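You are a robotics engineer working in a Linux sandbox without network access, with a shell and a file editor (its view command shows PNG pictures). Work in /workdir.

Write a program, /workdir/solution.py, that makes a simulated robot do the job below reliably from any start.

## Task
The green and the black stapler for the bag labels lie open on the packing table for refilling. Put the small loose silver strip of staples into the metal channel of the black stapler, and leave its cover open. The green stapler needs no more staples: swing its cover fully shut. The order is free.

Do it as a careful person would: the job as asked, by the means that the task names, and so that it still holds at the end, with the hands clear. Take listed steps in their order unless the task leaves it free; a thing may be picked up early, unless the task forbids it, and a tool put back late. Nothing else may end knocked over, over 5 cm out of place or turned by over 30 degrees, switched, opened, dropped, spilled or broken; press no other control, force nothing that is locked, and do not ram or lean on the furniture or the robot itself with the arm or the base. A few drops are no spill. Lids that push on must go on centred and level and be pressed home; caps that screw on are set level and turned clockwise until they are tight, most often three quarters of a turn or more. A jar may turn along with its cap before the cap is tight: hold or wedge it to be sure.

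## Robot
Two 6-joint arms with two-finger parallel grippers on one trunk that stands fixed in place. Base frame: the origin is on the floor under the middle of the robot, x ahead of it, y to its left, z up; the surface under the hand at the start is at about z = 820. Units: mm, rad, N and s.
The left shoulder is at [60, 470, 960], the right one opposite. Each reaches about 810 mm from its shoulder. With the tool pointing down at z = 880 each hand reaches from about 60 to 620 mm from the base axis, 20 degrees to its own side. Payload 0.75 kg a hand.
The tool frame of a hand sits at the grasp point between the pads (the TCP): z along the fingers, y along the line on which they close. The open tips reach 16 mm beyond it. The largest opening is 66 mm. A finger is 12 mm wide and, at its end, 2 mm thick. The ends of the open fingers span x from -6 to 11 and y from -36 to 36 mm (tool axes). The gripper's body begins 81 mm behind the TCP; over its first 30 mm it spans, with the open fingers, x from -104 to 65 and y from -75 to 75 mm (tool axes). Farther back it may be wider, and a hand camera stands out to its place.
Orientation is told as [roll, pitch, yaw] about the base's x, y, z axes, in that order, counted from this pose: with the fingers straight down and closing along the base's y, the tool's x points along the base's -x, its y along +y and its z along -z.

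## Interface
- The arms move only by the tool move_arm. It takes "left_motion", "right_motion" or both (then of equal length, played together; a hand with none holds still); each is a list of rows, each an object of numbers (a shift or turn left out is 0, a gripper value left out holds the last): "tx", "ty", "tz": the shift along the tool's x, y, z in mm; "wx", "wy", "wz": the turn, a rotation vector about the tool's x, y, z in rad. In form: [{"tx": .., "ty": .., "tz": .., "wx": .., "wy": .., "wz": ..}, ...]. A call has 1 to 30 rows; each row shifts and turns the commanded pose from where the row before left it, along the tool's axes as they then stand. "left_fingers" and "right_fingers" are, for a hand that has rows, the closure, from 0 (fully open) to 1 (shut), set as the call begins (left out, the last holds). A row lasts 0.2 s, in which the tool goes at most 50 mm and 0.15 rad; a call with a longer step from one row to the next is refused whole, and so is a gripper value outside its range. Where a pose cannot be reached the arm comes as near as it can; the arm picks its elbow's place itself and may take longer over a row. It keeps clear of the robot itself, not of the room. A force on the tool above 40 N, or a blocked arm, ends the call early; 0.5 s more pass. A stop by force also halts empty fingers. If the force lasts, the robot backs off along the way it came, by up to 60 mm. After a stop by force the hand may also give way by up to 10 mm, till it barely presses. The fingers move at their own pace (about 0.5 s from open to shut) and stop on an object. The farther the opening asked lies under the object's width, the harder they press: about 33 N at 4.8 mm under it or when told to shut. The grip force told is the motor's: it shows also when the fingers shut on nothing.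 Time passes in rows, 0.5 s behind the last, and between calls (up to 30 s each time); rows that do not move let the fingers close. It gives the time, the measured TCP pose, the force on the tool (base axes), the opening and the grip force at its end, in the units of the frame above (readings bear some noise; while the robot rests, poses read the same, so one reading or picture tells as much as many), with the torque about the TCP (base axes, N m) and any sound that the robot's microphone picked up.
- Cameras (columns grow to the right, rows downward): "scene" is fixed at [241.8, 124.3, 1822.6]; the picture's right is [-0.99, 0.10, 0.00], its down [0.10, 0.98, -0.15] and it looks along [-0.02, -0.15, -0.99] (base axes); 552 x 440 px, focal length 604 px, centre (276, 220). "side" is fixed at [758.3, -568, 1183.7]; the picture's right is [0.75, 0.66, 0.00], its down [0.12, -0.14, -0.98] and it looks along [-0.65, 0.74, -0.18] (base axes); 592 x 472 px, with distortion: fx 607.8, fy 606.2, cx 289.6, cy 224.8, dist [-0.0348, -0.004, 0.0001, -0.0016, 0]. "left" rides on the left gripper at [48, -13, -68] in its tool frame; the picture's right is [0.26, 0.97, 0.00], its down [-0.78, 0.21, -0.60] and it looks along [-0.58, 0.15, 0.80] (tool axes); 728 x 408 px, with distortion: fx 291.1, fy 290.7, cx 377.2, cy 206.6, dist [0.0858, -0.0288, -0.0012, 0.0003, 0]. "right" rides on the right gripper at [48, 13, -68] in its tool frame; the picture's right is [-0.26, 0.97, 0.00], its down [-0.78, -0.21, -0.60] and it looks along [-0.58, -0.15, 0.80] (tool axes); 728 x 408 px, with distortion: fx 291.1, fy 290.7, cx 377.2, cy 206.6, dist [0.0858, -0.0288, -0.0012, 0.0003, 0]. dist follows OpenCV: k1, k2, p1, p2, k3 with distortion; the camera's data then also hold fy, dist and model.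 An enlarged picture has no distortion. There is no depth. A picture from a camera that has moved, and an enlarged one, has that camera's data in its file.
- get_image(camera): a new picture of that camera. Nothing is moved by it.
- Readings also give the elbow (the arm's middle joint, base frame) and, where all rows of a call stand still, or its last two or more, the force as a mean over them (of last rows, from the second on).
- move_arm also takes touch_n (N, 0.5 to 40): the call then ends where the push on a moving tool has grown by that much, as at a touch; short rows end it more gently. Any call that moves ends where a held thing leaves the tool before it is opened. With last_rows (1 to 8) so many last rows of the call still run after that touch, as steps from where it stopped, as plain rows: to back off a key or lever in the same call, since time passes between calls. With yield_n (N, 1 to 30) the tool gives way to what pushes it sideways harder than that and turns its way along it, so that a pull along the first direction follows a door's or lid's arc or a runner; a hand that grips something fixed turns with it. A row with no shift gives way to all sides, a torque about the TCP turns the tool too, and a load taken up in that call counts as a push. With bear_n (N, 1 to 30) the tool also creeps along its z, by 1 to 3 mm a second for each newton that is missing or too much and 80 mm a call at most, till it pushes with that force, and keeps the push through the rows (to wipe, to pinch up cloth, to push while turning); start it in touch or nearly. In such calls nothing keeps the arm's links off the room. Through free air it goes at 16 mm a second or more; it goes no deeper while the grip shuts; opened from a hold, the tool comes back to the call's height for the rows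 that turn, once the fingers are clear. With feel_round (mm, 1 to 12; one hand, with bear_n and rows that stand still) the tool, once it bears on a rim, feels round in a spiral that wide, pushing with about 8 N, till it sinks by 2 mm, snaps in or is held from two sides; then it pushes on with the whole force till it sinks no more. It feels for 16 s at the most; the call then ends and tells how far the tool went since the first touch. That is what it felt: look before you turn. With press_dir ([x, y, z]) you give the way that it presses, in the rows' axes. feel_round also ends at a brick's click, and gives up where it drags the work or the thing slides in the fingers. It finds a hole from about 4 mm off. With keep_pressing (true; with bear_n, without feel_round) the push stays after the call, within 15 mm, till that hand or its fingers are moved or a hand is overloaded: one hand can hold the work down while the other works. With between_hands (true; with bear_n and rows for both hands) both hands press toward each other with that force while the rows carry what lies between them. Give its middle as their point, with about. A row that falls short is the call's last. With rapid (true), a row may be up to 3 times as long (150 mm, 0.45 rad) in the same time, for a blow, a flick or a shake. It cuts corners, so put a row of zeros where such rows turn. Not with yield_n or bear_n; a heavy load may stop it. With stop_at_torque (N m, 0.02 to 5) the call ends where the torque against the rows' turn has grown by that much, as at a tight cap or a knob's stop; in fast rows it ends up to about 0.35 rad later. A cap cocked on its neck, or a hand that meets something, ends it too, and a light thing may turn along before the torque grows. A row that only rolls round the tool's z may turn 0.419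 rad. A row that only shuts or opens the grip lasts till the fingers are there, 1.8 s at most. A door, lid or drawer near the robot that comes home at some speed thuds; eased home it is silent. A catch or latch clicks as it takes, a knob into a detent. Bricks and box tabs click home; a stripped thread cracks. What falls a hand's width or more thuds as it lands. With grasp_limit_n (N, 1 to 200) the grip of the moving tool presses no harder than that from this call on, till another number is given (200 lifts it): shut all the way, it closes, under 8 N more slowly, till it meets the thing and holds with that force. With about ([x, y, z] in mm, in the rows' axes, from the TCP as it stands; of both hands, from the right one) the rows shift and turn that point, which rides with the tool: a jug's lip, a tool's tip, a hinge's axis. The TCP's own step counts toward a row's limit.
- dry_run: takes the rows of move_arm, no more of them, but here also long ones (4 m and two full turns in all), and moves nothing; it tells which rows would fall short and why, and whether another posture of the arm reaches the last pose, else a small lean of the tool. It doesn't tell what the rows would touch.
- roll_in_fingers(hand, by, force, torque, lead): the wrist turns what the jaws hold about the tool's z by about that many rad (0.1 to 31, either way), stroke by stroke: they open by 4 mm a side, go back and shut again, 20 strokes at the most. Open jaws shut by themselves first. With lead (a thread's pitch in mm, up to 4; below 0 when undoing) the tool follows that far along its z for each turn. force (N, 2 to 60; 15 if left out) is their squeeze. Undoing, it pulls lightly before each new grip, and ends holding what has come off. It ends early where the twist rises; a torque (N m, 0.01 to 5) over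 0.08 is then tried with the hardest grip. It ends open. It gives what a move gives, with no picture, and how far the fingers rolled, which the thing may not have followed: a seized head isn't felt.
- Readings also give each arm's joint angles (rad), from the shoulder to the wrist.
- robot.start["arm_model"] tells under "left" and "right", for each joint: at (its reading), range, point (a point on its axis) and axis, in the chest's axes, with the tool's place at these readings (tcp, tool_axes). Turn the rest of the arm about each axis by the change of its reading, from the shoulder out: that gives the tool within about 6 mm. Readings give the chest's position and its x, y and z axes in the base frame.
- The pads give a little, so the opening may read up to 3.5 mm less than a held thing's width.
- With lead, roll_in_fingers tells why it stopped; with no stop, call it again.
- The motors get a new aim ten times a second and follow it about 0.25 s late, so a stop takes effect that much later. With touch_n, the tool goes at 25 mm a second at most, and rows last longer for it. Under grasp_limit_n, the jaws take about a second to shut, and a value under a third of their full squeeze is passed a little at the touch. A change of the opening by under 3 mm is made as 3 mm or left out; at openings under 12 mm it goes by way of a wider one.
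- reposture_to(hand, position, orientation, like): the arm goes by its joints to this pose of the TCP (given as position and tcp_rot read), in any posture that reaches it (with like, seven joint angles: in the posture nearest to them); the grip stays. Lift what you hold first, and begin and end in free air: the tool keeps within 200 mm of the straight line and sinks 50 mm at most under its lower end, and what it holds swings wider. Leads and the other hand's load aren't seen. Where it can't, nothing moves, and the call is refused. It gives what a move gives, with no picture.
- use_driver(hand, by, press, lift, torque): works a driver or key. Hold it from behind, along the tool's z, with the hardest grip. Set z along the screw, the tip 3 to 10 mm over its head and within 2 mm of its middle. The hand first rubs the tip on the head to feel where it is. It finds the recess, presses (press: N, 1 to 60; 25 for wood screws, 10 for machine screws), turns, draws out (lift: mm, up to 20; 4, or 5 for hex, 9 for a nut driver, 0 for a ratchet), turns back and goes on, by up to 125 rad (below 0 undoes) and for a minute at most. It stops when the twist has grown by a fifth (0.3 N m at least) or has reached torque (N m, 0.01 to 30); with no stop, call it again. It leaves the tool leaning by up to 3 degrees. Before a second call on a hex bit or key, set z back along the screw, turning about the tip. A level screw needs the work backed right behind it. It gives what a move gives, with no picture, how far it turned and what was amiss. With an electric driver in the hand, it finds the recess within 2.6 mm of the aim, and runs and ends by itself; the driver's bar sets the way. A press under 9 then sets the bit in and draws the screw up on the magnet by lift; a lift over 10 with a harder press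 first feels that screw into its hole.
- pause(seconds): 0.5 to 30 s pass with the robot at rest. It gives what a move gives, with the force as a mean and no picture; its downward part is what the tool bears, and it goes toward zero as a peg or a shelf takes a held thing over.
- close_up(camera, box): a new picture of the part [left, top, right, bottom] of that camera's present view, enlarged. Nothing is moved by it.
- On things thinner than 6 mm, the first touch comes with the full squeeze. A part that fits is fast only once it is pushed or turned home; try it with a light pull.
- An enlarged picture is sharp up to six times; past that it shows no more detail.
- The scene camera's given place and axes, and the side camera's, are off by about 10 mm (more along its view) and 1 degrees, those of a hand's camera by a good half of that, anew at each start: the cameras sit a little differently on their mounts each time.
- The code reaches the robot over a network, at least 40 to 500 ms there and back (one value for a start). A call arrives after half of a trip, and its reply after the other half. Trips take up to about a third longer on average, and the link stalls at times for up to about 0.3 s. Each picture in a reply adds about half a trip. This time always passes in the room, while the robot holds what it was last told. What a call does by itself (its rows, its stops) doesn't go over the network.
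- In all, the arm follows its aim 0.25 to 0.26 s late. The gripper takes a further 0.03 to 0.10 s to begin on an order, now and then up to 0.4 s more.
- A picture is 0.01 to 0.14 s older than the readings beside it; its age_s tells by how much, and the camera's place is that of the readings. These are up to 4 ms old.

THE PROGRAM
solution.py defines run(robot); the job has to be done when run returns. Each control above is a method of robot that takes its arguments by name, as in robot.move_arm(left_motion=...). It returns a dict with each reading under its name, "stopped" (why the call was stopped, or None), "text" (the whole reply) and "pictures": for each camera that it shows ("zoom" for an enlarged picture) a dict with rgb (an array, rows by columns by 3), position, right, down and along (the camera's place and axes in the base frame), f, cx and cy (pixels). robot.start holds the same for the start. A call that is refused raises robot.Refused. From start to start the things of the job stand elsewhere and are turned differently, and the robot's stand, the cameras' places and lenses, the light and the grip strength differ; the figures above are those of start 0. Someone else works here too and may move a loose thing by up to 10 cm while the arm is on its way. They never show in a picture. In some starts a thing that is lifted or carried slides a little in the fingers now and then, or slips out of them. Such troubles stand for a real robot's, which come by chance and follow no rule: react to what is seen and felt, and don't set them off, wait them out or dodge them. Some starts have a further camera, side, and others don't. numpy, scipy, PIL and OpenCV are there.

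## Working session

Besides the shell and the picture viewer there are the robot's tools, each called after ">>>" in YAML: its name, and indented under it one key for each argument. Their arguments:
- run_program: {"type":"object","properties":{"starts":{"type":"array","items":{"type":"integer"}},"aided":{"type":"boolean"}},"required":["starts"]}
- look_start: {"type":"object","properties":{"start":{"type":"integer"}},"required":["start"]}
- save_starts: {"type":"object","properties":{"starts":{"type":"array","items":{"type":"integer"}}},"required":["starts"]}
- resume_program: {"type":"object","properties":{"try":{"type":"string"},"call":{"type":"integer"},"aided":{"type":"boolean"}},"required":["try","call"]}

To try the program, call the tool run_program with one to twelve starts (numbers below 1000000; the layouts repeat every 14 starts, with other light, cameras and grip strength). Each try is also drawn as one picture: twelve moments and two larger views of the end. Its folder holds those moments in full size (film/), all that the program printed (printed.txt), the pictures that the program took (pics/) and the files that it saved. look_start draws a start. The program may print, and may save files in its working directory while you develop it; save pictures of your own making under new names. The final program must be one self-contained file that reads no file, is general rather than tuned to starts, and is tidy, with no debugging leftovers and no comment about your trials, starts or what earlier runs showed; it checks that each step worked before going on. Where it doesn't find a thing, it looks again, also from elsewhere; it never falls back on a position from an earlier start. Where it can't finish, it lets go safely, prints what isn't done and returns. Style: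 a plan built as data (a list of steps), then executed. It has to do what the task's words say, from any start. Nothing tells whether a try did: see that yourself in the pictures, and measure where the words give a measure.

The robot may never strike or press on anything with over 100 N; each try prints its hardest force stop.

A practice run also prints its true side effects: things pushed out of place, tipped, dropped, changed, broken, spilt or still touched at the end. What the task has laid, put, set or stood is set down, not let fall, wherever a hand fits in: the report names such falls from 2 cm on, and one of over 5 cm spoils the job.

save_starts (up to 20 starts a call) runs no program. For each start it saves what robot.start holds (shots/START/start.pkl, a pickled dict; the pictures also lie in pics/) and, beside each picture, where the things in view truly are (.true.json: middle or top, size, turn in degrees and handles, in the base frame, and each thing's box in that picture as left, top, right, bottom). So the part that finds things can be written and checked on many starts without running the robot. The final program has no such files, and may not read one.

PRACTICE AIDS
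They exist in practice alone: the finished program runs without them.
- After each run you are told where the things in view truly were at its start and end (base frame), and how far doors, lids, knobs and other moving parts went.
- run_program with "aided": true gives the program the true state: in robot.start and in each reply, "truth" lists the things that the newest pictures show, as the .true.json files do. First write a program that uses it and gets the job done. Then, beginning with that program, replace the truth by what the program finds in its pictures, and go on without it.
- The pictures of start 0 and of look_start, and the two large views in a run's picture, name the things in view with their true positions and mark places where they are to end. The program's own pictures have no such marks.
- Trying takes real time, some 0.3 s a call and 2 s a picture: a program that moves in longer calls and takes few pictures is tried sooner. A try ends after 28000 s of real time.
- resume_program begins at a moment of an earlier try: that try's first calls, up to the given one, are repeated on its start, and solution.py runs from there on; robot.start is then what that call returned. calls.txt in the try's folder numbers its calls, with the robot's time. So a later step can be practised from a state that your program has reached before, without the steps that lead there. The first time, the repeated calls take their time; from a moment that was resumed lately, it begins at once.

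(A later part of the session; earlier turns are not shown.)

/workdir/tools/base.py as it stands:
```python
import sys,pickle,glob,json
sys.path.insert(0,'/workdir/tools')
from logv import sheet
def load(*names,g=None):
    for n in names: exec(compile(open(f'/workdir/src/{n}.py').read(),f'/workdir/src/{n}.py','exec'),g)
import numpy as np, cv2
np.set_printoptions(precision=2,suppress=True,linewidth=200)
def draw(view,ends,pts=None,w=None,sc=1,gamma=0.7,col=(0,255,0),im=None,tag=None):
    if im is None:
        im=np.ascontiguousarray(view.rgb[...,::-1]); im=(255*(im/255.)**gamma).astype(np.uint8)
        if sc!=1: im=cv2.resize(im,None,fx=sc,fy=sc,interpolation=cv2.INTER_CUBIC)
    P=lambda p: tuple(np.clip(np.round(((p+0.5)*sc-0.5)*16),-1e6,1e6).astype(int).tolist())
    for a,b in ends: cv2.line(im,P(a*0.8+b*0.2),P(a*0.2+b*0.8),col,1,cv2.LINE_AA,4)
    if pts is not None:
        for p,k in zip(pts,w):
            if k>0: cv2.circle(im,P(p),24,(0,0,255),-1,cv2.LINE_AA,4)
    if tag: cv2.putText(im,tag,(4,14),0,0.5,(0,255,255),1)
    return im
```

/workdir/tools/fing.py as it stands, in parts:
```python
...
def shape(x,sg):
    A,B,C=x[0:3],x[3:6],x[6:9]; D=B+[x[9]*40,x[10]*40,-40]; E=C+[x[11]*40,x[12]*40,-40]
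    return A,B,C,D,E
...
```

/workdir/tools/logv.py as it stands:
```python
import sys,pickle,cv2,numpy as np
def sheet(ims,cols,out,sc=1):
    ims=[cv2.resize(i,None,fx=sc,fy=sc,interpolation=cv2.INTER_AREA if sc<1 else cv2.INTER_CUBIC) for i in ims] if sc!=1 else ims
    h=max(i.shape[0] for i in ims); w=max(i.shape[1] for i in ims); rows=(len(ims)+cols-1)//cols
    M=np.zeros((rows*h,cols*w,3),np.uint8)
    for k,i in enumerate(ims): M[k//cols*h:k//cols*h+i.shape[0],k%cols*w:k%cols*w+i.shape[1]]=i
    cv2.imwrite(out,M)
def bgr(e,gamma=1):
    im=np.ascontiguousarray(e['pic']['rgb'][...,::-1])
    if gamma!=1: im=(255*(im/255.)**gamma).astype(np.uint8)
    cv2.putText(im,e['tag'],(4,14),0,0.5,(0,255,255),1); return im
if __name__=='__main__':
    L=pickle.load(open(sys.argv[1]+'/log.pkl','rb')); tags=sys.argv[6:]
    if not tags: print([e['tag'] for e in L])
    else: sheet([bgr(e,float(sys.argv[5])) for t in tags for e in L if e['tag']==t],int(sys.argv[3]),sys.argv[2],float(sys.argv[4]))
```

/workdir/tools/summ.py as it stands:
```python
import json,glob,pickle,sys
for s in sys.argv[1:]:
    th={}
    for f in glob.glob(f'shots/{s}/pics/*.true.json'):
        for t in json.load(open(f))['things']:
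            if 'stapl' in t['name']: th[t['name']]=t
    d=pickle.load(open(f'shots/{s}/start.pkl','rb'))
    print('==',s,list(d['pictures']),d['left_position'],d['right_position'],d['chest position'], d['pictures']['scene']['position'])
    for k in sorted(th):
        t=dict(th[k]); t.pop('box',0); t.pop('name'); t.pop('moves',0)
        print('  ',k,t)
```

View /workdir/view/a.png

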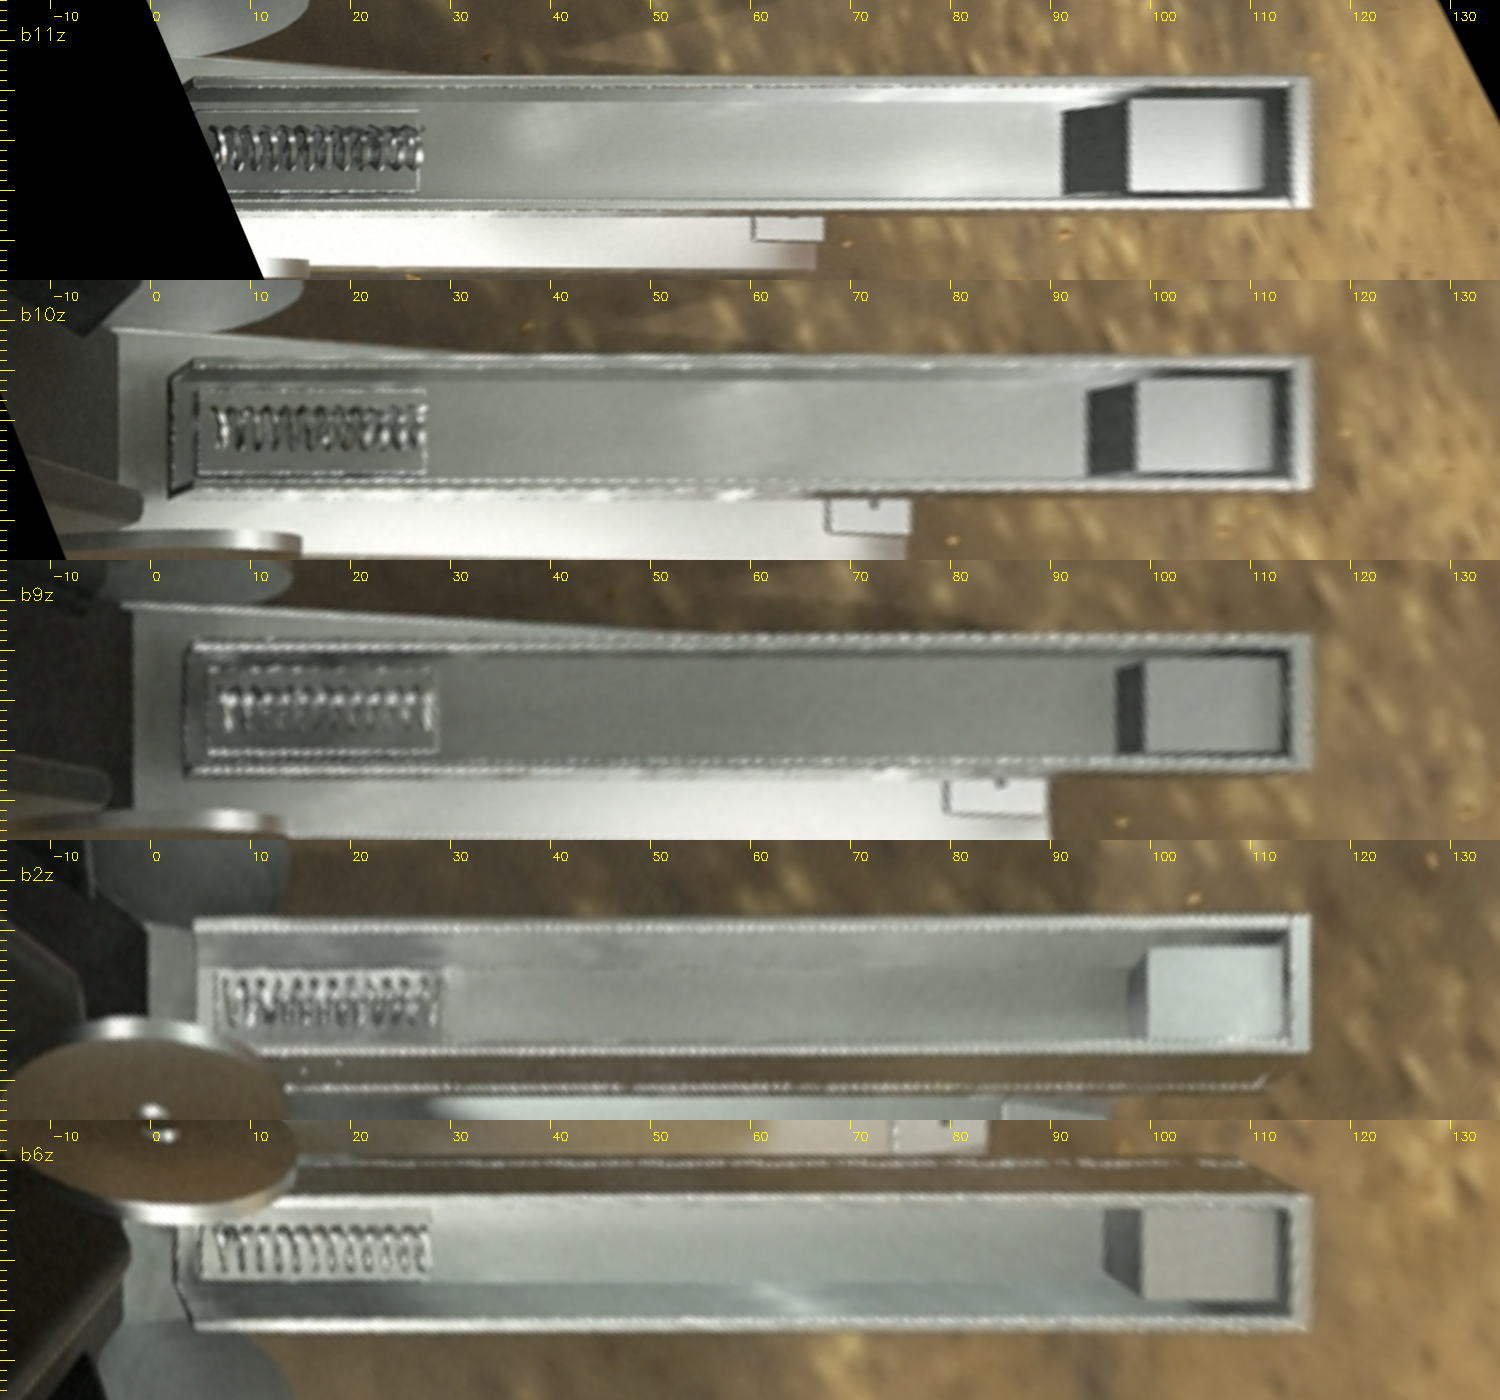

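>>> save_starts:
  starts: [14,15,16,17,18,19,20,21,22,23,24,25,26,27,28,29,30,31,32,33]

```text
shots/14: start.pkl, pics/000_scene.true.json, pics/000_right.true.json, pics/000_left.true.json, pics/000_side.true.json
shots/15: start.pkl, pics/000_scene.true.json, pics/000_right.true.json, pics/000_left.true.json, pics/000_side.true.json
shots/16: start.pkl, pics/000_scene.true.json, pics/000_right.true.json, pics/000_left.true.json, pics/000_side.true.json
shots/17: start.pkl, pics/000_scene.true.json, pics/000_right.true.json, pics/000_left.true.json, pics/000_side.true.json
shots/18: start.pkl, pics/000_scene.true.json, pics/000_right.true.json, pics/000_left.true.json, pics/000_side.true.json
shots/19: start.pkl, pics/000_scene.true.json, pics/000_right.true.json, pics/000_left.true.json, pics/000_side.true.json
shots/20: start.pkl, pics/000_scene.true.json, pics/000_right.true.json, pics/000_left.true.json, pics/000_side.true.json
shots/21: start.pkl, pics/000_scene.true.json, pics/000_right.true.json, pics/000_left.true.json, pics/000_side.true.json
shots/22: start.pkl, pics/000_scene.true.json, pics/000_right.true.json, pics/000_left.true.json, pics/000_side.true.json
shots/23: start.pkl, pics/000_scene.true.json, pics/000_right.true.json, pics/000_left.true.json, pics/000_side.true.json
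shots/24: start.pkl, pics/000_scene.true.json, pics/000_right.true.json, pics/000_left.true.json, pics/000_side.true.json
shots/25: start.pkl, pics/000_scene.true.json, pics/000_right.true.json, pics/000_left.true.json, pics/000_side.true.json
shots/26: start.pkl, pics/000_scene.true.json, pics/000_right.true.json, pics/000_left.true.json, pics/000_side.true.json
shots/27: start.pkl, pics/000_scene.true.json, pics/000_right.true.json, pics/000_left.true.json, pics/000_side.true.json
shots/28: start.pkl, pics/000_scene.true.json, pics/000_right.true.json, pics/000_left.true.json, pics/000_side.true.json
shots/29: start.pkl, pics/000_scene.true.json, pics/000_right.true.json, pics/000_left.true.json, pics/000_side.true.json
shots/30: start.pkl, pics/000_scene.true.json, pics/000_right.true.json, pics/000_left.true.json, pics/000_side.true.json
shots/31: start.pkl, pics/000_scene.true.json, pics/000_right.true.json, pics/000_left.true.json, pics/000_side.true.json
shots/32: start.pkl, pics/000_scene.true.json, pics/000_right.true.json, pics/000_left.true.json, pics/000_side.true.json
shots/33: start.pkl, pics/000_scene.true.json, pics/000_right.true.json, pics/000_left.true.json, pics/000_side.true.json
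```

```bash
cd /workdir
cd tools; cat > col.py <<'E'
from base import *
load('a_motion','b_view',g=globals())
for s in range(34):
    d=pickle.load(open(f'../shots/{s}/start.pkl','rb')); o=f'{s:2d}'
    for cam in('scene','left'):
        th={t['name']:t for t in json.load(open(f'../shots/{s}/pics/000_{cam}.true.json'))['things']}
        im=d['pictures'][cam]['rgb'].astype(float)+8; lg=np.log(im)
        if 'staple strip' in th:
            l,t,r,b=th['staple strip']['box']; x,y=(l+r)//2,(t+b)//2
            if 3<x<im.shape[1]-3 and 3<y<im.shape[0]-3:
                c=lg[y-1:y+2,x-1:x+2].mean((0,1)); w=np.median(lg[max(0,t-8):b+8,max(0,l-8):r+8].reshape(-1,3),0)
                o+=f' | {cam} strip L{np.exp(c.mean()):4.0f} rb{c[0]-c[2]:5.2f} gr{c[1]-c[0]:5.2f} wood L{np.exp(w.mean()):4.0f} rb{w[0]-w[2]:5.2f} gr{w[1]-w[0]:5.2f}'
    print(o, 'side' in d['pictures'])
E
python3 col.py; cd ..; python3 tools/summ.py 14 15 28 29 | grep -E "==|strip|channel" | cut -c1-150
```

```text
 0 | scene strip L  80 rb 0.01 gr 0.04 wood L  49 rb 0.53 gr-0.18 | left strip L 147 rb 0.02 gr 0.04 wood L  81 rb 0.54 gr-0.18 True
== 14 ['scene', 'right', 'left', 'side'] [275.6, 91.2, 1118.0] [287.6, -206.8, 1120.1] [-0.1, 0.1, 960.0] [ 228.5  114.4 1824.2]
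   black stapler staple channel {'top': [382.0, 28.0, 848.0], 'size': [85.0, 11.0], 'yaw': -45.0}
   staple strip {'centre': [419.0, 202.0, 822.0], 'size': [25.0, 9.0, 5.0], 'yaw': 165.0, 'tilt': 0, 'foot_top_z': [820.0, 825.0]}
== 15 ['scene', 'right', 'left', 'side'] [300.2, 469.9, 1158.2] [303.1, -289.3, 1153.9] [0.1, -0.0, 960.1] [ 379.4  316.2 1879.4]
   black stapler staple channel {'top': [382.0, -72.0, 848.0], 'size': [85.0, 11.0], 'yaw': -45.0}
   staple strip {'centre': [232.0, 210.0, 822.0], 'size': [25.0, 9.0, 5.0], 'yaw': -56.0, 'tilt': 0, 'foot_top_z': [820.0, 825.0]}
== 28 ['scene', 'right', 'left', 'side'] [277.0, 88.6, 1118.3] [300.1, -188.8, 1119.6] [0.0, 0.0, 960.1] [ 324.5   80.9 1822.7]
   black stapler staple channel {'top': [382.0, 28.0, 848.0], 'size': [85.0, 11.0], 'yaw': -45.0}
   staple strip {'centre': [419.0, 202.0, 822.0], 'size': [25.0, 9.0, 5.0], 'yaw': 166.0, 'tilt': 0, 'foot_top_z': [820.0, 825.0]}
== 29 ['scene', 'right', 'left', 'side'] [300.4, 470.0, 1158.2] [278.2, -313.0, 1148.2] [-0.1, 0.1, 960.0] [ 136.4   18.7 1924.8]
   black stapler staple channel {'top': [382.0, -72.0, 848.0], 'size': [85.0, 11.0], 'yaw': -45.0}
   staple strip {'centre': [232.0, 210.0, 822.0], 'size': [25.0, 9.0, 5.0], 'yaw': -56.0, 'tilt': 0, 'foot_top_z': [820.0, 825.0]}Traceback (most recent call last):
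  File "/workdir/tools/col.py", line 9, in <module>
    l,t,r,b=th['staple strip']['box']; x,y=(l+r)//2,(t+b)//2
            ~~~~~~~~~~~~~~~~~~^^^^^^^
KeyError: 'box'
```

```bash
cd /workdir; ls; ls src tools runs
```

```text
pics
runs
shots
solution.py
src
start0
tools
view
runs:
002_start0
003_start0
004_start2
005_start2
006_start2
007_start0

src:
a_motion.py
b_view.py
dev.py
t_data.py
t_green.py

tools:
ba.py
base.py
build.sh
col.py
fing.py
geo.py
lib0.py
logv.py
mont.py
summ.py
```

```bash
cd /workdir; cat src/a_motion.py src/b_view.py src/dev.py
```

```text
import numpy as np
import cv2
from scipy import ndimage
from scipy.optimize import least_squares
from scipy.spatial.transform import Rotation

# Lengths are in mm and angles in rad; a pose is a 4 x 4 matrix.

X, Y, Z = np.eye(3)
TOOL_DOWN = np.diag([-1.0, 1.0, -1.0])


def turn(vector):
    return cv2.Rodrigues(np.asarray(vector, float))[0]


def turn_of(matrix):
    return Rotation.from_matrix(matrix[:3, :3]).as_rotvec()


def pose(position=(0, 0, 0), axes=np.eye(3)):
    result = np.eye(4)
    result[:3, :3], result[:3, 3] = axes, position
    return result


def inverse(frame):
    return pose(-frame[:3, :3].T @ frame[:3, 3], frame[:3, :3].T)


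def carry(frame, points):
    return np.asarray(points, float) @ frame[:3, :3].T + frame[:3, 3]


def tool_pose(position, yaw, lean=0.0):
    """Fingers down, turned by yaw, their tips leaning ahead (away from the camera) by lean."""
    return pose(position, turn(Z * yaw) @ turn(-Y * lean) @ TOOL_DOWN)


def between(start, end, step=25.0, angle=0.09):
    """Evenly spaced poses from start (left out) to end."""
    shift = end[:3, 3] - start[:3, 3]
    spin = turn_of(inverse(start) @ end)
    count = int(max(1, np.ceil(np.linalg.norm(shift) / step), np.ceil(np.linalg.norm(spin) / angle)))
    return [pose(start[:3, 3] + shift * k, start[:3, :3] @ turn(spin * k))
            for k in np.arange(1, count + 1) / count]


JOINTS = [0, 1, 3, 4, 5, 6]


class Chain:
    """Forward and inverse kinematics of one arm."""

    def __init__(self, start, side):
        model = start["arm_model"][side]
        chest = pose(start["chest position"], np.array(start["chest axes"]).T)
        self.zero = np.array(model["at"])[JOINTS]
        self.range = np.array(model["range"])[JOINTS]
        self.points = carry(chest, np.array(model["point"])[JOINTS])
        axes = np.array(model["axis"])[JOINTS] @ chest[:3, :3].T
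        self.axes = axes / np.linalg.norm(axes, axis=1, keepdims=True)
        self.tool = chest @ pose(model["tcp"], Rotation.from_matrix(np.array(model["tool_axes"]).T).as_matrix())

    def forward(self, angles):
        """The tool's pose and its Jacobian."""
        frame, points, axes = np.eye(4), [], []
        for point, axis, angle in zip(self.points, self.axes, angles - self.zero):
            points.append(carry(frame, point))
            axes.append(frame[:3, :3] @ axis)
            spin = turn(axis * angle)
            frame = frame @ pose(point - spin @ point, spin)
        frame = frame @ self.tool
        return frame, np.vstack([np.cross(axes, frame[:3, 3] - np.array(points)).T, np.array(axes).T])

    def solve(self, goal, angles):
        """The joint angles near the given ones that reach the goal, and by how much they miss it."""
        angles, weight = np.array(angles, float), np.array([1, 1, 1, 200, 200, 200.0])
        for _ in range(40):
            frame, jacobian = self.forward(angles)
            miss = weight * np.r_[goal[:3, 3] - frame[:3, 3], cv2.Rodrigues(goal[:3, :3] @ frame[:3, :3].T)[0].ravel()]
            if np.linalg.norm(miss) < 0.005:
                break
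            jacobian = jacobian * weight[:, None]
            step = np.linalg.solve(jacobian.T @ jacobian + 9 * np.eye(6), jacobian.T @ miss)
            angles += step * min(1.0, 0.4 / np.abs(step).max())
            angles[2] = max(angles[2], 0.25)
        return angles, np.linalg.norm(miss)


class Arm:
    """Moves one arm so that its readings follow a path, allowing for the friction in each joint."""

    def __init__(self, robot, side):
        self.robot, self.side = robot, side
        self.chain = Chain(robot.start, side)
        self.lag = np.array([[-3, -35, -9, -4, -7, -5], [3, 2, 6, 4, 3, 6]]) * 1e-3
        self.read(robot.start)
        self.command = self.pose
        self.aim = self.angles.copy()

    def read(self, reply):
        get = lambda name: reply[f"{self.side}_{name}"]
        self.reply = reply
        self.pose = pose(get("position"), Rotation.from_euler("xyz", get("tcp_rot")).as_matrix() @ TOOL_DOWN)
        self.angles = self.chain.solve(self.pose, np.array(get("joint angles"))[JOINTS])[0]
        self.force, self.opening = np.array(get("contact_force")), get("opening")

    def jump(self, goal):
        """Goes to the goal by the joints, in free air; the commanded pose is then known exactly."""
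        angles = self.chain.solve(goal, self.angles)[0]
        euler = Rotation.from_matrix(goal[:3, :3] @ TOOL_DOWN).as_euler("xyz")
        self.read(self.robot.reposture_to(hand=self.side, position=goal[:3, 3].tolist(), orientation=euler.tolist(),
                                          like=np.insert(angles, 2, 0.0).tolist()))
        self.command, self.aim = goal, angles

    def send(self, aims, **options):
        """Commands the poses of these joint angles, one row each or more; False if the arm was stopped."""
        rows, last = [], self.command
        for aim in aims:
            for frame in between(last, self.chain.forward(aim)[0], 48.0, 0.145):
                step = inverse(last) @ frame
                rows.append(dict(zip(("tx", "ty", "tz", "wx", "wy", "wz"), map(float, np.r_[step[:3, 3], turn_of(step)]))))
                last = frame
        for first in range(0, len(rows), 30):
            self.read(self.robot.move_arm(**{f"{self.side}_motion": rows[first:first + 30]}, **options))
            if self.reply["stopped"]:
                self.command, self.aim = self.pose, self.angles.copy()
                return False
        self.command, self.aim = last, aims[-1]
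        return True

    def follow(self, path, learn=True, **options):
        """Takes the tool through the poses of the path; False if the arm was stopped."""
        begin = angles = self.angles
        lag, aims, run = self.aim - angles, [], np.zeros(6)
        for frame in path:
            goal = self.chain.solve(frame, angles)[0]
            step = goal - angles
            wanted = np.where(step > 0, self.lag[1], self.lag[0])
            change = (wanted - lag) * np.clip(np.abs(step) / 0.002, 0, 1)
            change[change * step < 0] *= 0.5
            if not aims and np.abs(change).max() > 0.012:
                aims.append(angles + lag + 0.7 * change)
            lag = lag + change
            run = np.where(step * run >= 0, run + step, step)
            aims.append(goal + lag)
            angles = goal
        if not self.send(aims, **options):
            return False
        if learn:
            for joint in np.flatnonzero(np.abs(run) > 0.002):
                side = int(run[joint] > 0)
                self.lag[side, joint] += 0.6 * (self.aim[joint] - self.angles[joint] - self.lag[side, joint])
        return True

    def go(self, goal, step=25.0, **options):
        return self.follow(between(self.pose, goal, step), **options)

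    def grip(self, opening, **options):
        """Sets the fingers to this opening with the arm at rest."""
        options[f"{self.side}_fingers"] = float(np.clip(1 - opening / 66.0, 0, 1))
        return self.send([self.aim], **options)


TABLE = 820.0


class View:
    """An undistorted picture with the pose of its camera (x right, y down, z along the view)."""

    def __init__(self, picture):
        self.f, self.centre = picture["f"], np.array([picture["cx"], picture["cy"]]) - 0.5
        self.rgb = picture["rgb"]
        if picture.get("dist") is not None:
            lens = lambda fy: np.array([[self.f, 0, self.centre[0]], [0, fy, self.centre[1]], [0, 0, 1]])
            self.rgb = cv2.undistort(self.rgb, lens(picture["fy"]), np.array(picture["dist"], float), None, lens(self.f))
        axes = np.column_stack([picture["right"], picture["down"], picture["along"]])
        self.frame = pose(picture["position"], Rotation.from_matrix(axes).as_matrix())
        self.size = np.array(self.rgb.shape[1::-1])
        self.soft = cv2.GaussianBlur(self.rgb.astype(np.float32), (0, 0), 0.7) + 8
        self.free = np.ones(self.rgb.shape[:2], np.float32)

    def pixels(self, points, frame=None):
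        """Where points appear that are given in the camera's parent frame."""
        local = carry(inverse(self.frame if frame is None else frame), points)
        return local[..., :2] / np.maximum(local[..., 2:], 1.0) * self.f + self.centre

    def ground(self, pixels, height, frame=None):
        """The points at that height which these pixels show."""
        frame = self.frame if frame is None else frame
        flat = (np.asarray(pixels, float) - self.centre) / self.f
        rays = np.concatenate([flat, np.ones_like(flat[..., :1])], -1) @ frame[:3, :3].T
        return frame[:3, 3] + rays * (height - frame[2, 3]) / np.minimum(rays[..., 2:], -1e-3)


def sample(image, pixels, outside=0.0):
    """The image's values at any array of pixel positions."""
    flat = np.asarray(pixels, np.float32).reshape(-1, 2)
    padded = np.zeros((-(-len(flat) // 512) * 512, 2), np.float32)
    padded[:len(flat)] = np.clip(flat, -1e4, 1e4)
    values = cv2.remap(image, padded.reshape(-1, 512, 2), None, cv2.INTER_LINEAR,
                       borderMode=cv2.BORDER_CONSTANT, borderValue=(outside,) * 4)
    return values.reshape(-1, *image.shape[2:])[:len(flat)].reshape(np.shape(pixels)[:-1] + image.shape[2:])


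def nudged(frame, step):
    """The frame shifted by step[:3] and turned by step[3:], both in its own axes."""
    return frame @ pose(step[:3], turn(step[3:]))


def split(edges, length):
    """Cuts edges (pairs of points) into pieces of about that length."""
    pieces = []
    for start, end in np.asarray(edges, float):
        knots = np.linspace(start, end, max(1, round(np.linalg.norm(end - start) / length)) + 1)
        pieces += zip(knots[:-1], knots[1:])
    return np.array(pieces)


def across(ends):
    """Unit normals of image segments."""
    run = ends[..., 1, :] - ends[..., 0, :]
    return run[..., ::-1] * [-1, 1] / np.maximum(np.linalg.norm(run, axis=-1, keepdims=True), 1e-6)


def edge_profiles(view, ends, reach):
    """For each image segment the strength of the colour step at each half pixel across it (0 where it is hidden)."""
    shifts = np.arange(-2 * reach - 1, 2 * reach + 2) / 2
    along = ends[:, None, 0] + np.linspace(0.05, 0.95, 12)[:, None] * (ends[:, None, 1] - ends[:, None, 0])
    grid = along[:, :, None] + shifts[:, None] * across(ends)[:, None, None]
    colours = sample(view.soft, grid, 8.0).mean(1)
    steps = (colours[:, 2:] - colours[:, :-2]) / colours.mean(1, keepdims=True)
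    strength = np.sqrt(steps.mean(-1) ** 2 + 4 * (steps[..., 0] - steps[..., 2]) ** 2)
    seen = sample(view.free, grid).min(1) > 0.99
    return shifts[1:-1], strength * (seen[:, 2:] & seen[:, :-2])


def find_edges(view, ends, reach):
    """The clearest edge near each image segment: a pixel on it, and its weight."""
    shifts, strength = edge_profiles(view, ends, int(np.ceil(reach)) + 1)
    peak = (strength[:, 1:-1] > strength[:, :-2]) & (strength[:, 1:-1] >= strength[:, 2:])
    peak &= (strength[:, :-2] > 0) & (strength[:, 2:] > 0)
    merit = peak * np.sqrt(strength[:, 1:-1]) * np.exp(-0.5 * (shifts[1:-1] / reach) ** 2)
    best, rows = merit.argmax(1) + 1, np.arange(len(ends))
    before, top, after = (strength[rows, best + k] for k in (-1, 0, 1))
    shift = shifts[best] + 0.25 * (before - after) / np.minimum(before - 2 * top + after, -1e-9)
    weight = np.clip((top - 0.015) / 0.05, 0, 1) * (merit.max(1) > 0)
    return ends.mean(1) + np.where(weight > 0, shift, 0)[:, None] * across(ends), weight


def misses(ends, pixels):
    """Signed distances of pixels from the lines through image segments."""
    return ((pixels - ends[:, 0]) * across(ends)).sum(-1)


def table_map(view, corner, scale, size):
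    """The table's grain as seen from straight above, and where it is valid."""
    columns, rows = np.meshgrid(np.arange(size), np.arange(size))
    pixels = view.pixels(corner + np.dstack([columns, rows, 0 * rows]) * scale)
    valid = (sample(view.free, pixels) > 0.99).astype(np.float32)
    shade = np.log(sample(view.soft, pixels, 8.0).sum(-1)) * valid
    mean = lambda width: cv2.GaussianBlur(shade, (0, 0), width) / (cv2.GaussianBlur(valid, (0, 0), width) + 1e-4)
    return np.clip(mean(1.0) - mean(4.0), -0.12, 0.12) * valid, valid


def table_ties(first, second, middle, reach, scale=0.6, size=440, half=14):
    """Pixels of two views that show the same spot of the table, with a 2 x 2 weight for each pair."""
    corner = np.array([middle[0] - size * scale / 2, middle[1] - size * scale / 2, TABLE])
    (one, one_valid), (two, two_valid) = (table_map(view, corner, scale, size) for view in (first, second))
    reach, ties = int(reach / scale) + 2, []
    spots = range(half + reach, size - half - reach, half)
    for row, column in ((row, column) for row in spots for column in spots):
        window = lambda more: np.s_[row - half - more:row + half + more + 1, column - half - more:column + half + more + 1]
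        if one_valid[window(0)].mean() < 0.95 or two_valid[window(0)].mean() < 0.8:
            continue
        match = cv2.matchTemplate(two[window(reach)], one[window(0)], cv2.TM_CCOEFF_NORMED)
        _, best, _, (i, j) = cv2.minMaxLoc(match)
        if best < 0.6 or min(i, j) == 0 or max(i, j) == 2 * reach:
            continue
        near = match[j - 1:j + 2, i - 1:i + 2].astype(float)
        mixed = (near[0, 2] + near[2, 0] - near[0, 0] - near[2, 2]) / 4
        curve = np.array([[2 * best - near[1, 0] - near[1, 2], mixed], [mixed, 2 * best - near[0, 1] - near[2, 1]]])
        if np.linalg.eigvalsh(curve)[0] < 0.01:
            continue
        shift = np.linalg.solve(curve, [near[1, 2] - near[1, 0], near[2, 1] - near[0, 1]]) / 2 + [i - reach, j - reach]
        spot = corner + np.array([column, row, 0]) * scale
        ties.append((first.pixels(spot), second.pixels(spot + np.r_[shift, 0] * scale),
                     np.linalg.cholesky(curve / (1.05 - best)).T * 5 / scale))
    return [np.array(part) for part in zip(*ties)]


import pickle
np.set_printoptions(precision=1, suppress=True, linewidth=200)
LOG = []
def show(a, tag, goal=None):
    s = f"{tag} t={a.reply['clock']} p={a.pose[:3,3]} F={a.force} op={a.opening} elbow={a.angles[2]:.2f} lag={np.round((a.aim-a.angles)*1000).astype(int)}"
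    if goal is not None: s += f" err={a.pose[:3,3]-goal[:3,3]} {turn_of(a.pose@inverse(goal))*1000}"
    extra = [l for l in a.reply['text'].split('\n') if not l.startswith(('left', 'right', 'chest', 'clock'))]
    print(s, a.reply['stopped'] or '', ' | '.join(extra)[:300])
def snap(robot, a, tag, box=None, camera=None):
    camera = camera or a.side
    r = robot.get_image(camera=camera) if box is None else robot.close_up(camera=camera, box=box)
    pic = r['pictures'][camera if box is None else 'zoom']
    LOG.append(dict(tag=tag, pic=pic, tool=a.pose.copy(), angles=a.angles.copy(), opening=a.opening, side=a.side, camera=camera, truth=r.get('truth')))
    pickle.dump(LOG, open('log.pkl', 'wb'))
    return r
def truth(r):
    return {t['name']: t for t in (r.get('truth') or [])}
```

```bash
cd /workdir; cat src/t_green.py; cat tools/base.py tools/fing.py tools/logv.py
```

```text
def run(robot):
    A=Arm(robot,'right'); t=truth(robot.start)
    yaw=-np.pi/4
    u=np.array([np.cos(yaw),np.sin(yaw),0]); v=np.cross(Z,u)
    def at(r,ang,off,lean):
        a=np.radians(ang); d=u*np.cos(a)+Z*np.sin(a); n=-u*np.sin(a)+Z*np.cos(a)
        T=tool_pose(piv+d*r+n*off,yaw,np.radians(lean)); return T@pose([0,0,-16])
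    def st(tag,g=None):
        show(A,tag,g)
        r=snap(robot,A,tag,camera='side'); t=truth(r)
        print('    ',[(k[14:],v.get('now'),v.get('pivot'),v.get('yaw'),v.get('tilt')) for k,v in sorted(t.items()) if 'green' in k])
        return t
    for k in range(2):
        piv=np.array(t['green stapler cover']['pivot']); now=t['green stapler cover']['now']+14
        g=at(80,now,4 if k==0 else -2,30); hi=g@pose([0,0,-70])
        if k==0: A.jump(hi); A.grip(50)
        else: A.go(hi)
        A.go(g); A.go(g)
        A.grip(0,grasp_limit_n=10); st('grip',g)
        T0=A.pose.copy(); P=pose(piv)
        path=[P@pose(axes=turn(v*np.radians(a)))@inverse(P)@T0 for a in np.arange(3,61 if k==0 else now-24,3)]
        A.follow(path); st('turned',path[-1])
        A.grip(50)
        A.go(A.pose@pose([0,0,-60])); t=st('away')
    piv=np.array(t['green stapler cover']['pivot']); now=t['green stapler cover']['now']+14
    A.grip(0)
    A.go(at(85,now,50,0))
    for ang in [now,24,20,17,14,11,8,5,2]:
        if ang>now: continue
        g=at(85,ang,8,0); A.go(g,step=4,learn=ang>=now); st(f'ang{ang}',g)
    g=A.pose.copy(); g[2,3]+=80; A.go(g); st('up',g)
    snap(robot,A,'end',camera='side',box=[410,360,560,460])
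import sys,pickle,glob,json
sys.path.insert(0,'/workdir/tools')
from logv import sheet
def load(*names,g=None):
    for n in names: exec(compile(open(f'/workdir/src/{n}.py').read(),f'/workdir/src/{n}.py','exec'),g)
import numpy as np, cv2
np.set_printoptions(precision=2,suppress=True,linewidth=200)
def draw(view,ends,pts=None,w=None,sc=1,gamma=0.7,col=(0,255,0),im=None,tag=None):
    if im is None:
        im=np.ascontiguousarray(view.rgb[...,::-1]); im=(255*(im/255.)**gamma).astype(np.uint8)
        if sc!=1: im=cv2.resize(im,None,fx=sc,fy=sc,interpolation=cv2.INTER_CUBIC)
    P=lambda p: tuple(np.clip(np.round(((p+0.5)*sc-0.5)*16),-1e6,1e6).astype(int).tolist())
    for a,b in ends: cv2.line(im,P(a*0.8+b*0.2),P(a*0.2+b*0.8),col,1,cv2.LINE_AA,4)
    if pts is not None:
        for p,k in zip(pts,w):
            if k>0: cv2.circle(im,P(p),24,(0,0,255),-1,cv2.LINE_AA,4)
    if tag: cv2.putText(im,tag,(4,14),0,0.5,(0,255,255),1)
    return im
from base import *
load('a_motion','b_view',g=globals())
L={e['tag']:e for e in pickle.load(open('/workdir/runs/007_start0/log.pkl','rb'))}
V={}
for t in L:
    if t[0]=='f':
        v=View(L[t]['pic']); v.frame=inverse(L[t]['tool'])@v.frame; v.op=L[t]['opening']; V[t]=v
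M=V['f66'].frame; print(M)
for v in V.values(): v.frame=M
def tri(obs,sg):
    def res(p): return np.concatenate([V[t].pixels(p+[0,sg*V[t].op/2,0])-np.array(x)/1.2 for t,x in obs])
    r=least_squares(res,[0,0,10.]); return r.x,r.fun
man={-1:dict(B=[(398,167),(1182-874,633-491)],A=[(421,174),(1203-874,639-491)],C=[(416,309),(1175-874,762-491)]),
      1:dict(A=[(426,172),(1388-874,683-491)],B=[(445,175),(1409-874,686-491)],C=[(369,279),(1349-874,799-491)])}
P={}
for sg in man:
    for k,x in man[sg].items():
        P[sg,k],r=tri([(f'f66z{sg}',x[0]),('f13z0',x[1])],sg); print(sg,k,P[sg,k],r)
def shape(x,sg):
    A,B,C=x[0:3],x[3:6],x[6:9]; D=B+[x[9]*40,x[10]*40,-40]; E=C+[x[11]*40,x[12]*40,-40]
    return A,B,C,D,E
def edges(x,sg):
    A,B,C,D,E=shape(x,sg); mix=lambda a,b,k:a+(b-a)*k
    return np.concatenate([split([(mix(B,D,.02),mix(B,D,.75)),(mix(C,E,.02),mix(C,E,.75))],2),split([(mix(A,C,.05),mix(A,C,.95))],1.5),split([(mix(A,B,.2),mix(A,B,.8))],2)])
X0={sg:np.r_[P[sg,'A'],P[sg,'B'],P[sg,'C'],0.3,sg*0.3,-0.3,0] for sg in(-1,1)}
far={-1:dict(D=[(0,244),(0,773-491)],E=[(323,490),(1110-874,490)]),1:dict(D=[(874,449),(874,957-491)],E=[(409,490),(1355-874,490)])}
for sg in (-1,1):
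    def res(y):
        x=np.r_[X0[sg][:9],y]; A,B,C,D,E=shape(x,sg); o=[]
        for i,t in enumerate((f'f66z{sg}','f13z0')):
            e=V[t].pixels(np.array([(B,D),(C,E)])+[0,sg*V[t].op/2,0]); o.append(misses(e,np.array([far[sg]['D'][i],far[sg]['E'][i]])/1.2))
        return np.concatenate(o)
    X0[sg][9:]=least_squares(res,X0[sg][9:]).x; print(X0[sg])
def E2(x,sg):
    A,B,C,D,E=shape(x,sg); o=[]
    for a,b,k0,k1,n in((B,D,.02,.7,12),(C,E,.02,.7,12),(A,C,.05,.95,6),(A,B,.2,.8,1)):
        k=np.linspace(k0,k1,n+1)[:,None]; p=a+(b-a)*k; o+=list(zip(p[:-1],p[1:]))
    return np.array(o)
use=[t for t in V if 'z' in t and t!='f0z0']
x=np.r_[X0[-1],X0[1],0,0,0]
def proj(x,t):
    v=V[t]; F=pose(M[:3,3],turn(x[26:])@M[:3,:3])
    return v.pixels(np.concatenate([E2(x[:13],-1)-Y*v.op/2,E2(x[13:26],1)+Y*v.op/2]),F)
for reach in(4,2,1.5):
    obs={t:find_edges(V[t],proj(x,t),reach) for t in use}
    x0=x.copy()
    r=least_squares(lambda x:np.concatenate([misses(proj(x,t),obs[t][0])*obs[t][1] for t in use]+[x[26:]*[1,1000,1],(x-x0)*0.01]),x,loss='soft_l1',f_scale=0.3); x=r.x
    print(np.sqrt(np.mean(r.fun**2)))
np.set_printoptions(precision=3)
print(x[:13],x[13:26],np.degrees(x[26:]),sep='\n')
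for t in V:
    e=proj(x,t); p,w=find_edges(V[t],e,1.5); m=misses(e,p); 
    print(t,V[t].op,np.array([np.median(m[s][w[s]>0]) if (w[s]>0).any() else np.nan for o in(0,31) for s in (slice(o,o+12),slice(o+12,o+24),slice(o+24,o+30))]))
import sys,pickle,cv2,numpy as np
def sheet(ims,cols,out,sc=1):
    ims=[cv2.resize(i,None,fx=sc,fy=sc,interpolation=cv2.INTER_AREA if sc<1 else cv2.INTER_CUBIC) for i in ims] if sc!=1 else ims
    h=max(i.shape[0] for i in ims); w=max(i.shape[1] for i in ims); rows=(len(ims)+cols-1)//cols
    M=np.zeros((rows*h,cols*w,3),np.uint8)
    for k,i in enumerate(ims): M[k//cols*h:k//cols*h+i.shape[0],k%cols*w:k%cols*w+i.shape[1]]=i
    cv2.imwrite(out,M)
def bgr(e,gamma=1):
    im=np.ascontiguousarray(e['pic']['rgb'][...,::-1])
    if gamma!=1: im=(255*(im/255.)**gamma).astype(np.uint8)
    cv2.putText(im,e['tag'],(4,14),0,0.5,(0,255,255),1); return im
if __name__=='__main__':
    L=pickle.load(open(sys.argv[1]+'/log.pkl','rb')); tags=sys.argv[6:]
    if not tags: print([e['tag'] for e in L])
    else: sheet([bgr(e,float(sys.argv[5])) for t in tags for e in L if e['tag']==t],int(sys.argv[3]),sys.argv[2],float(sys.argv[4]))
```

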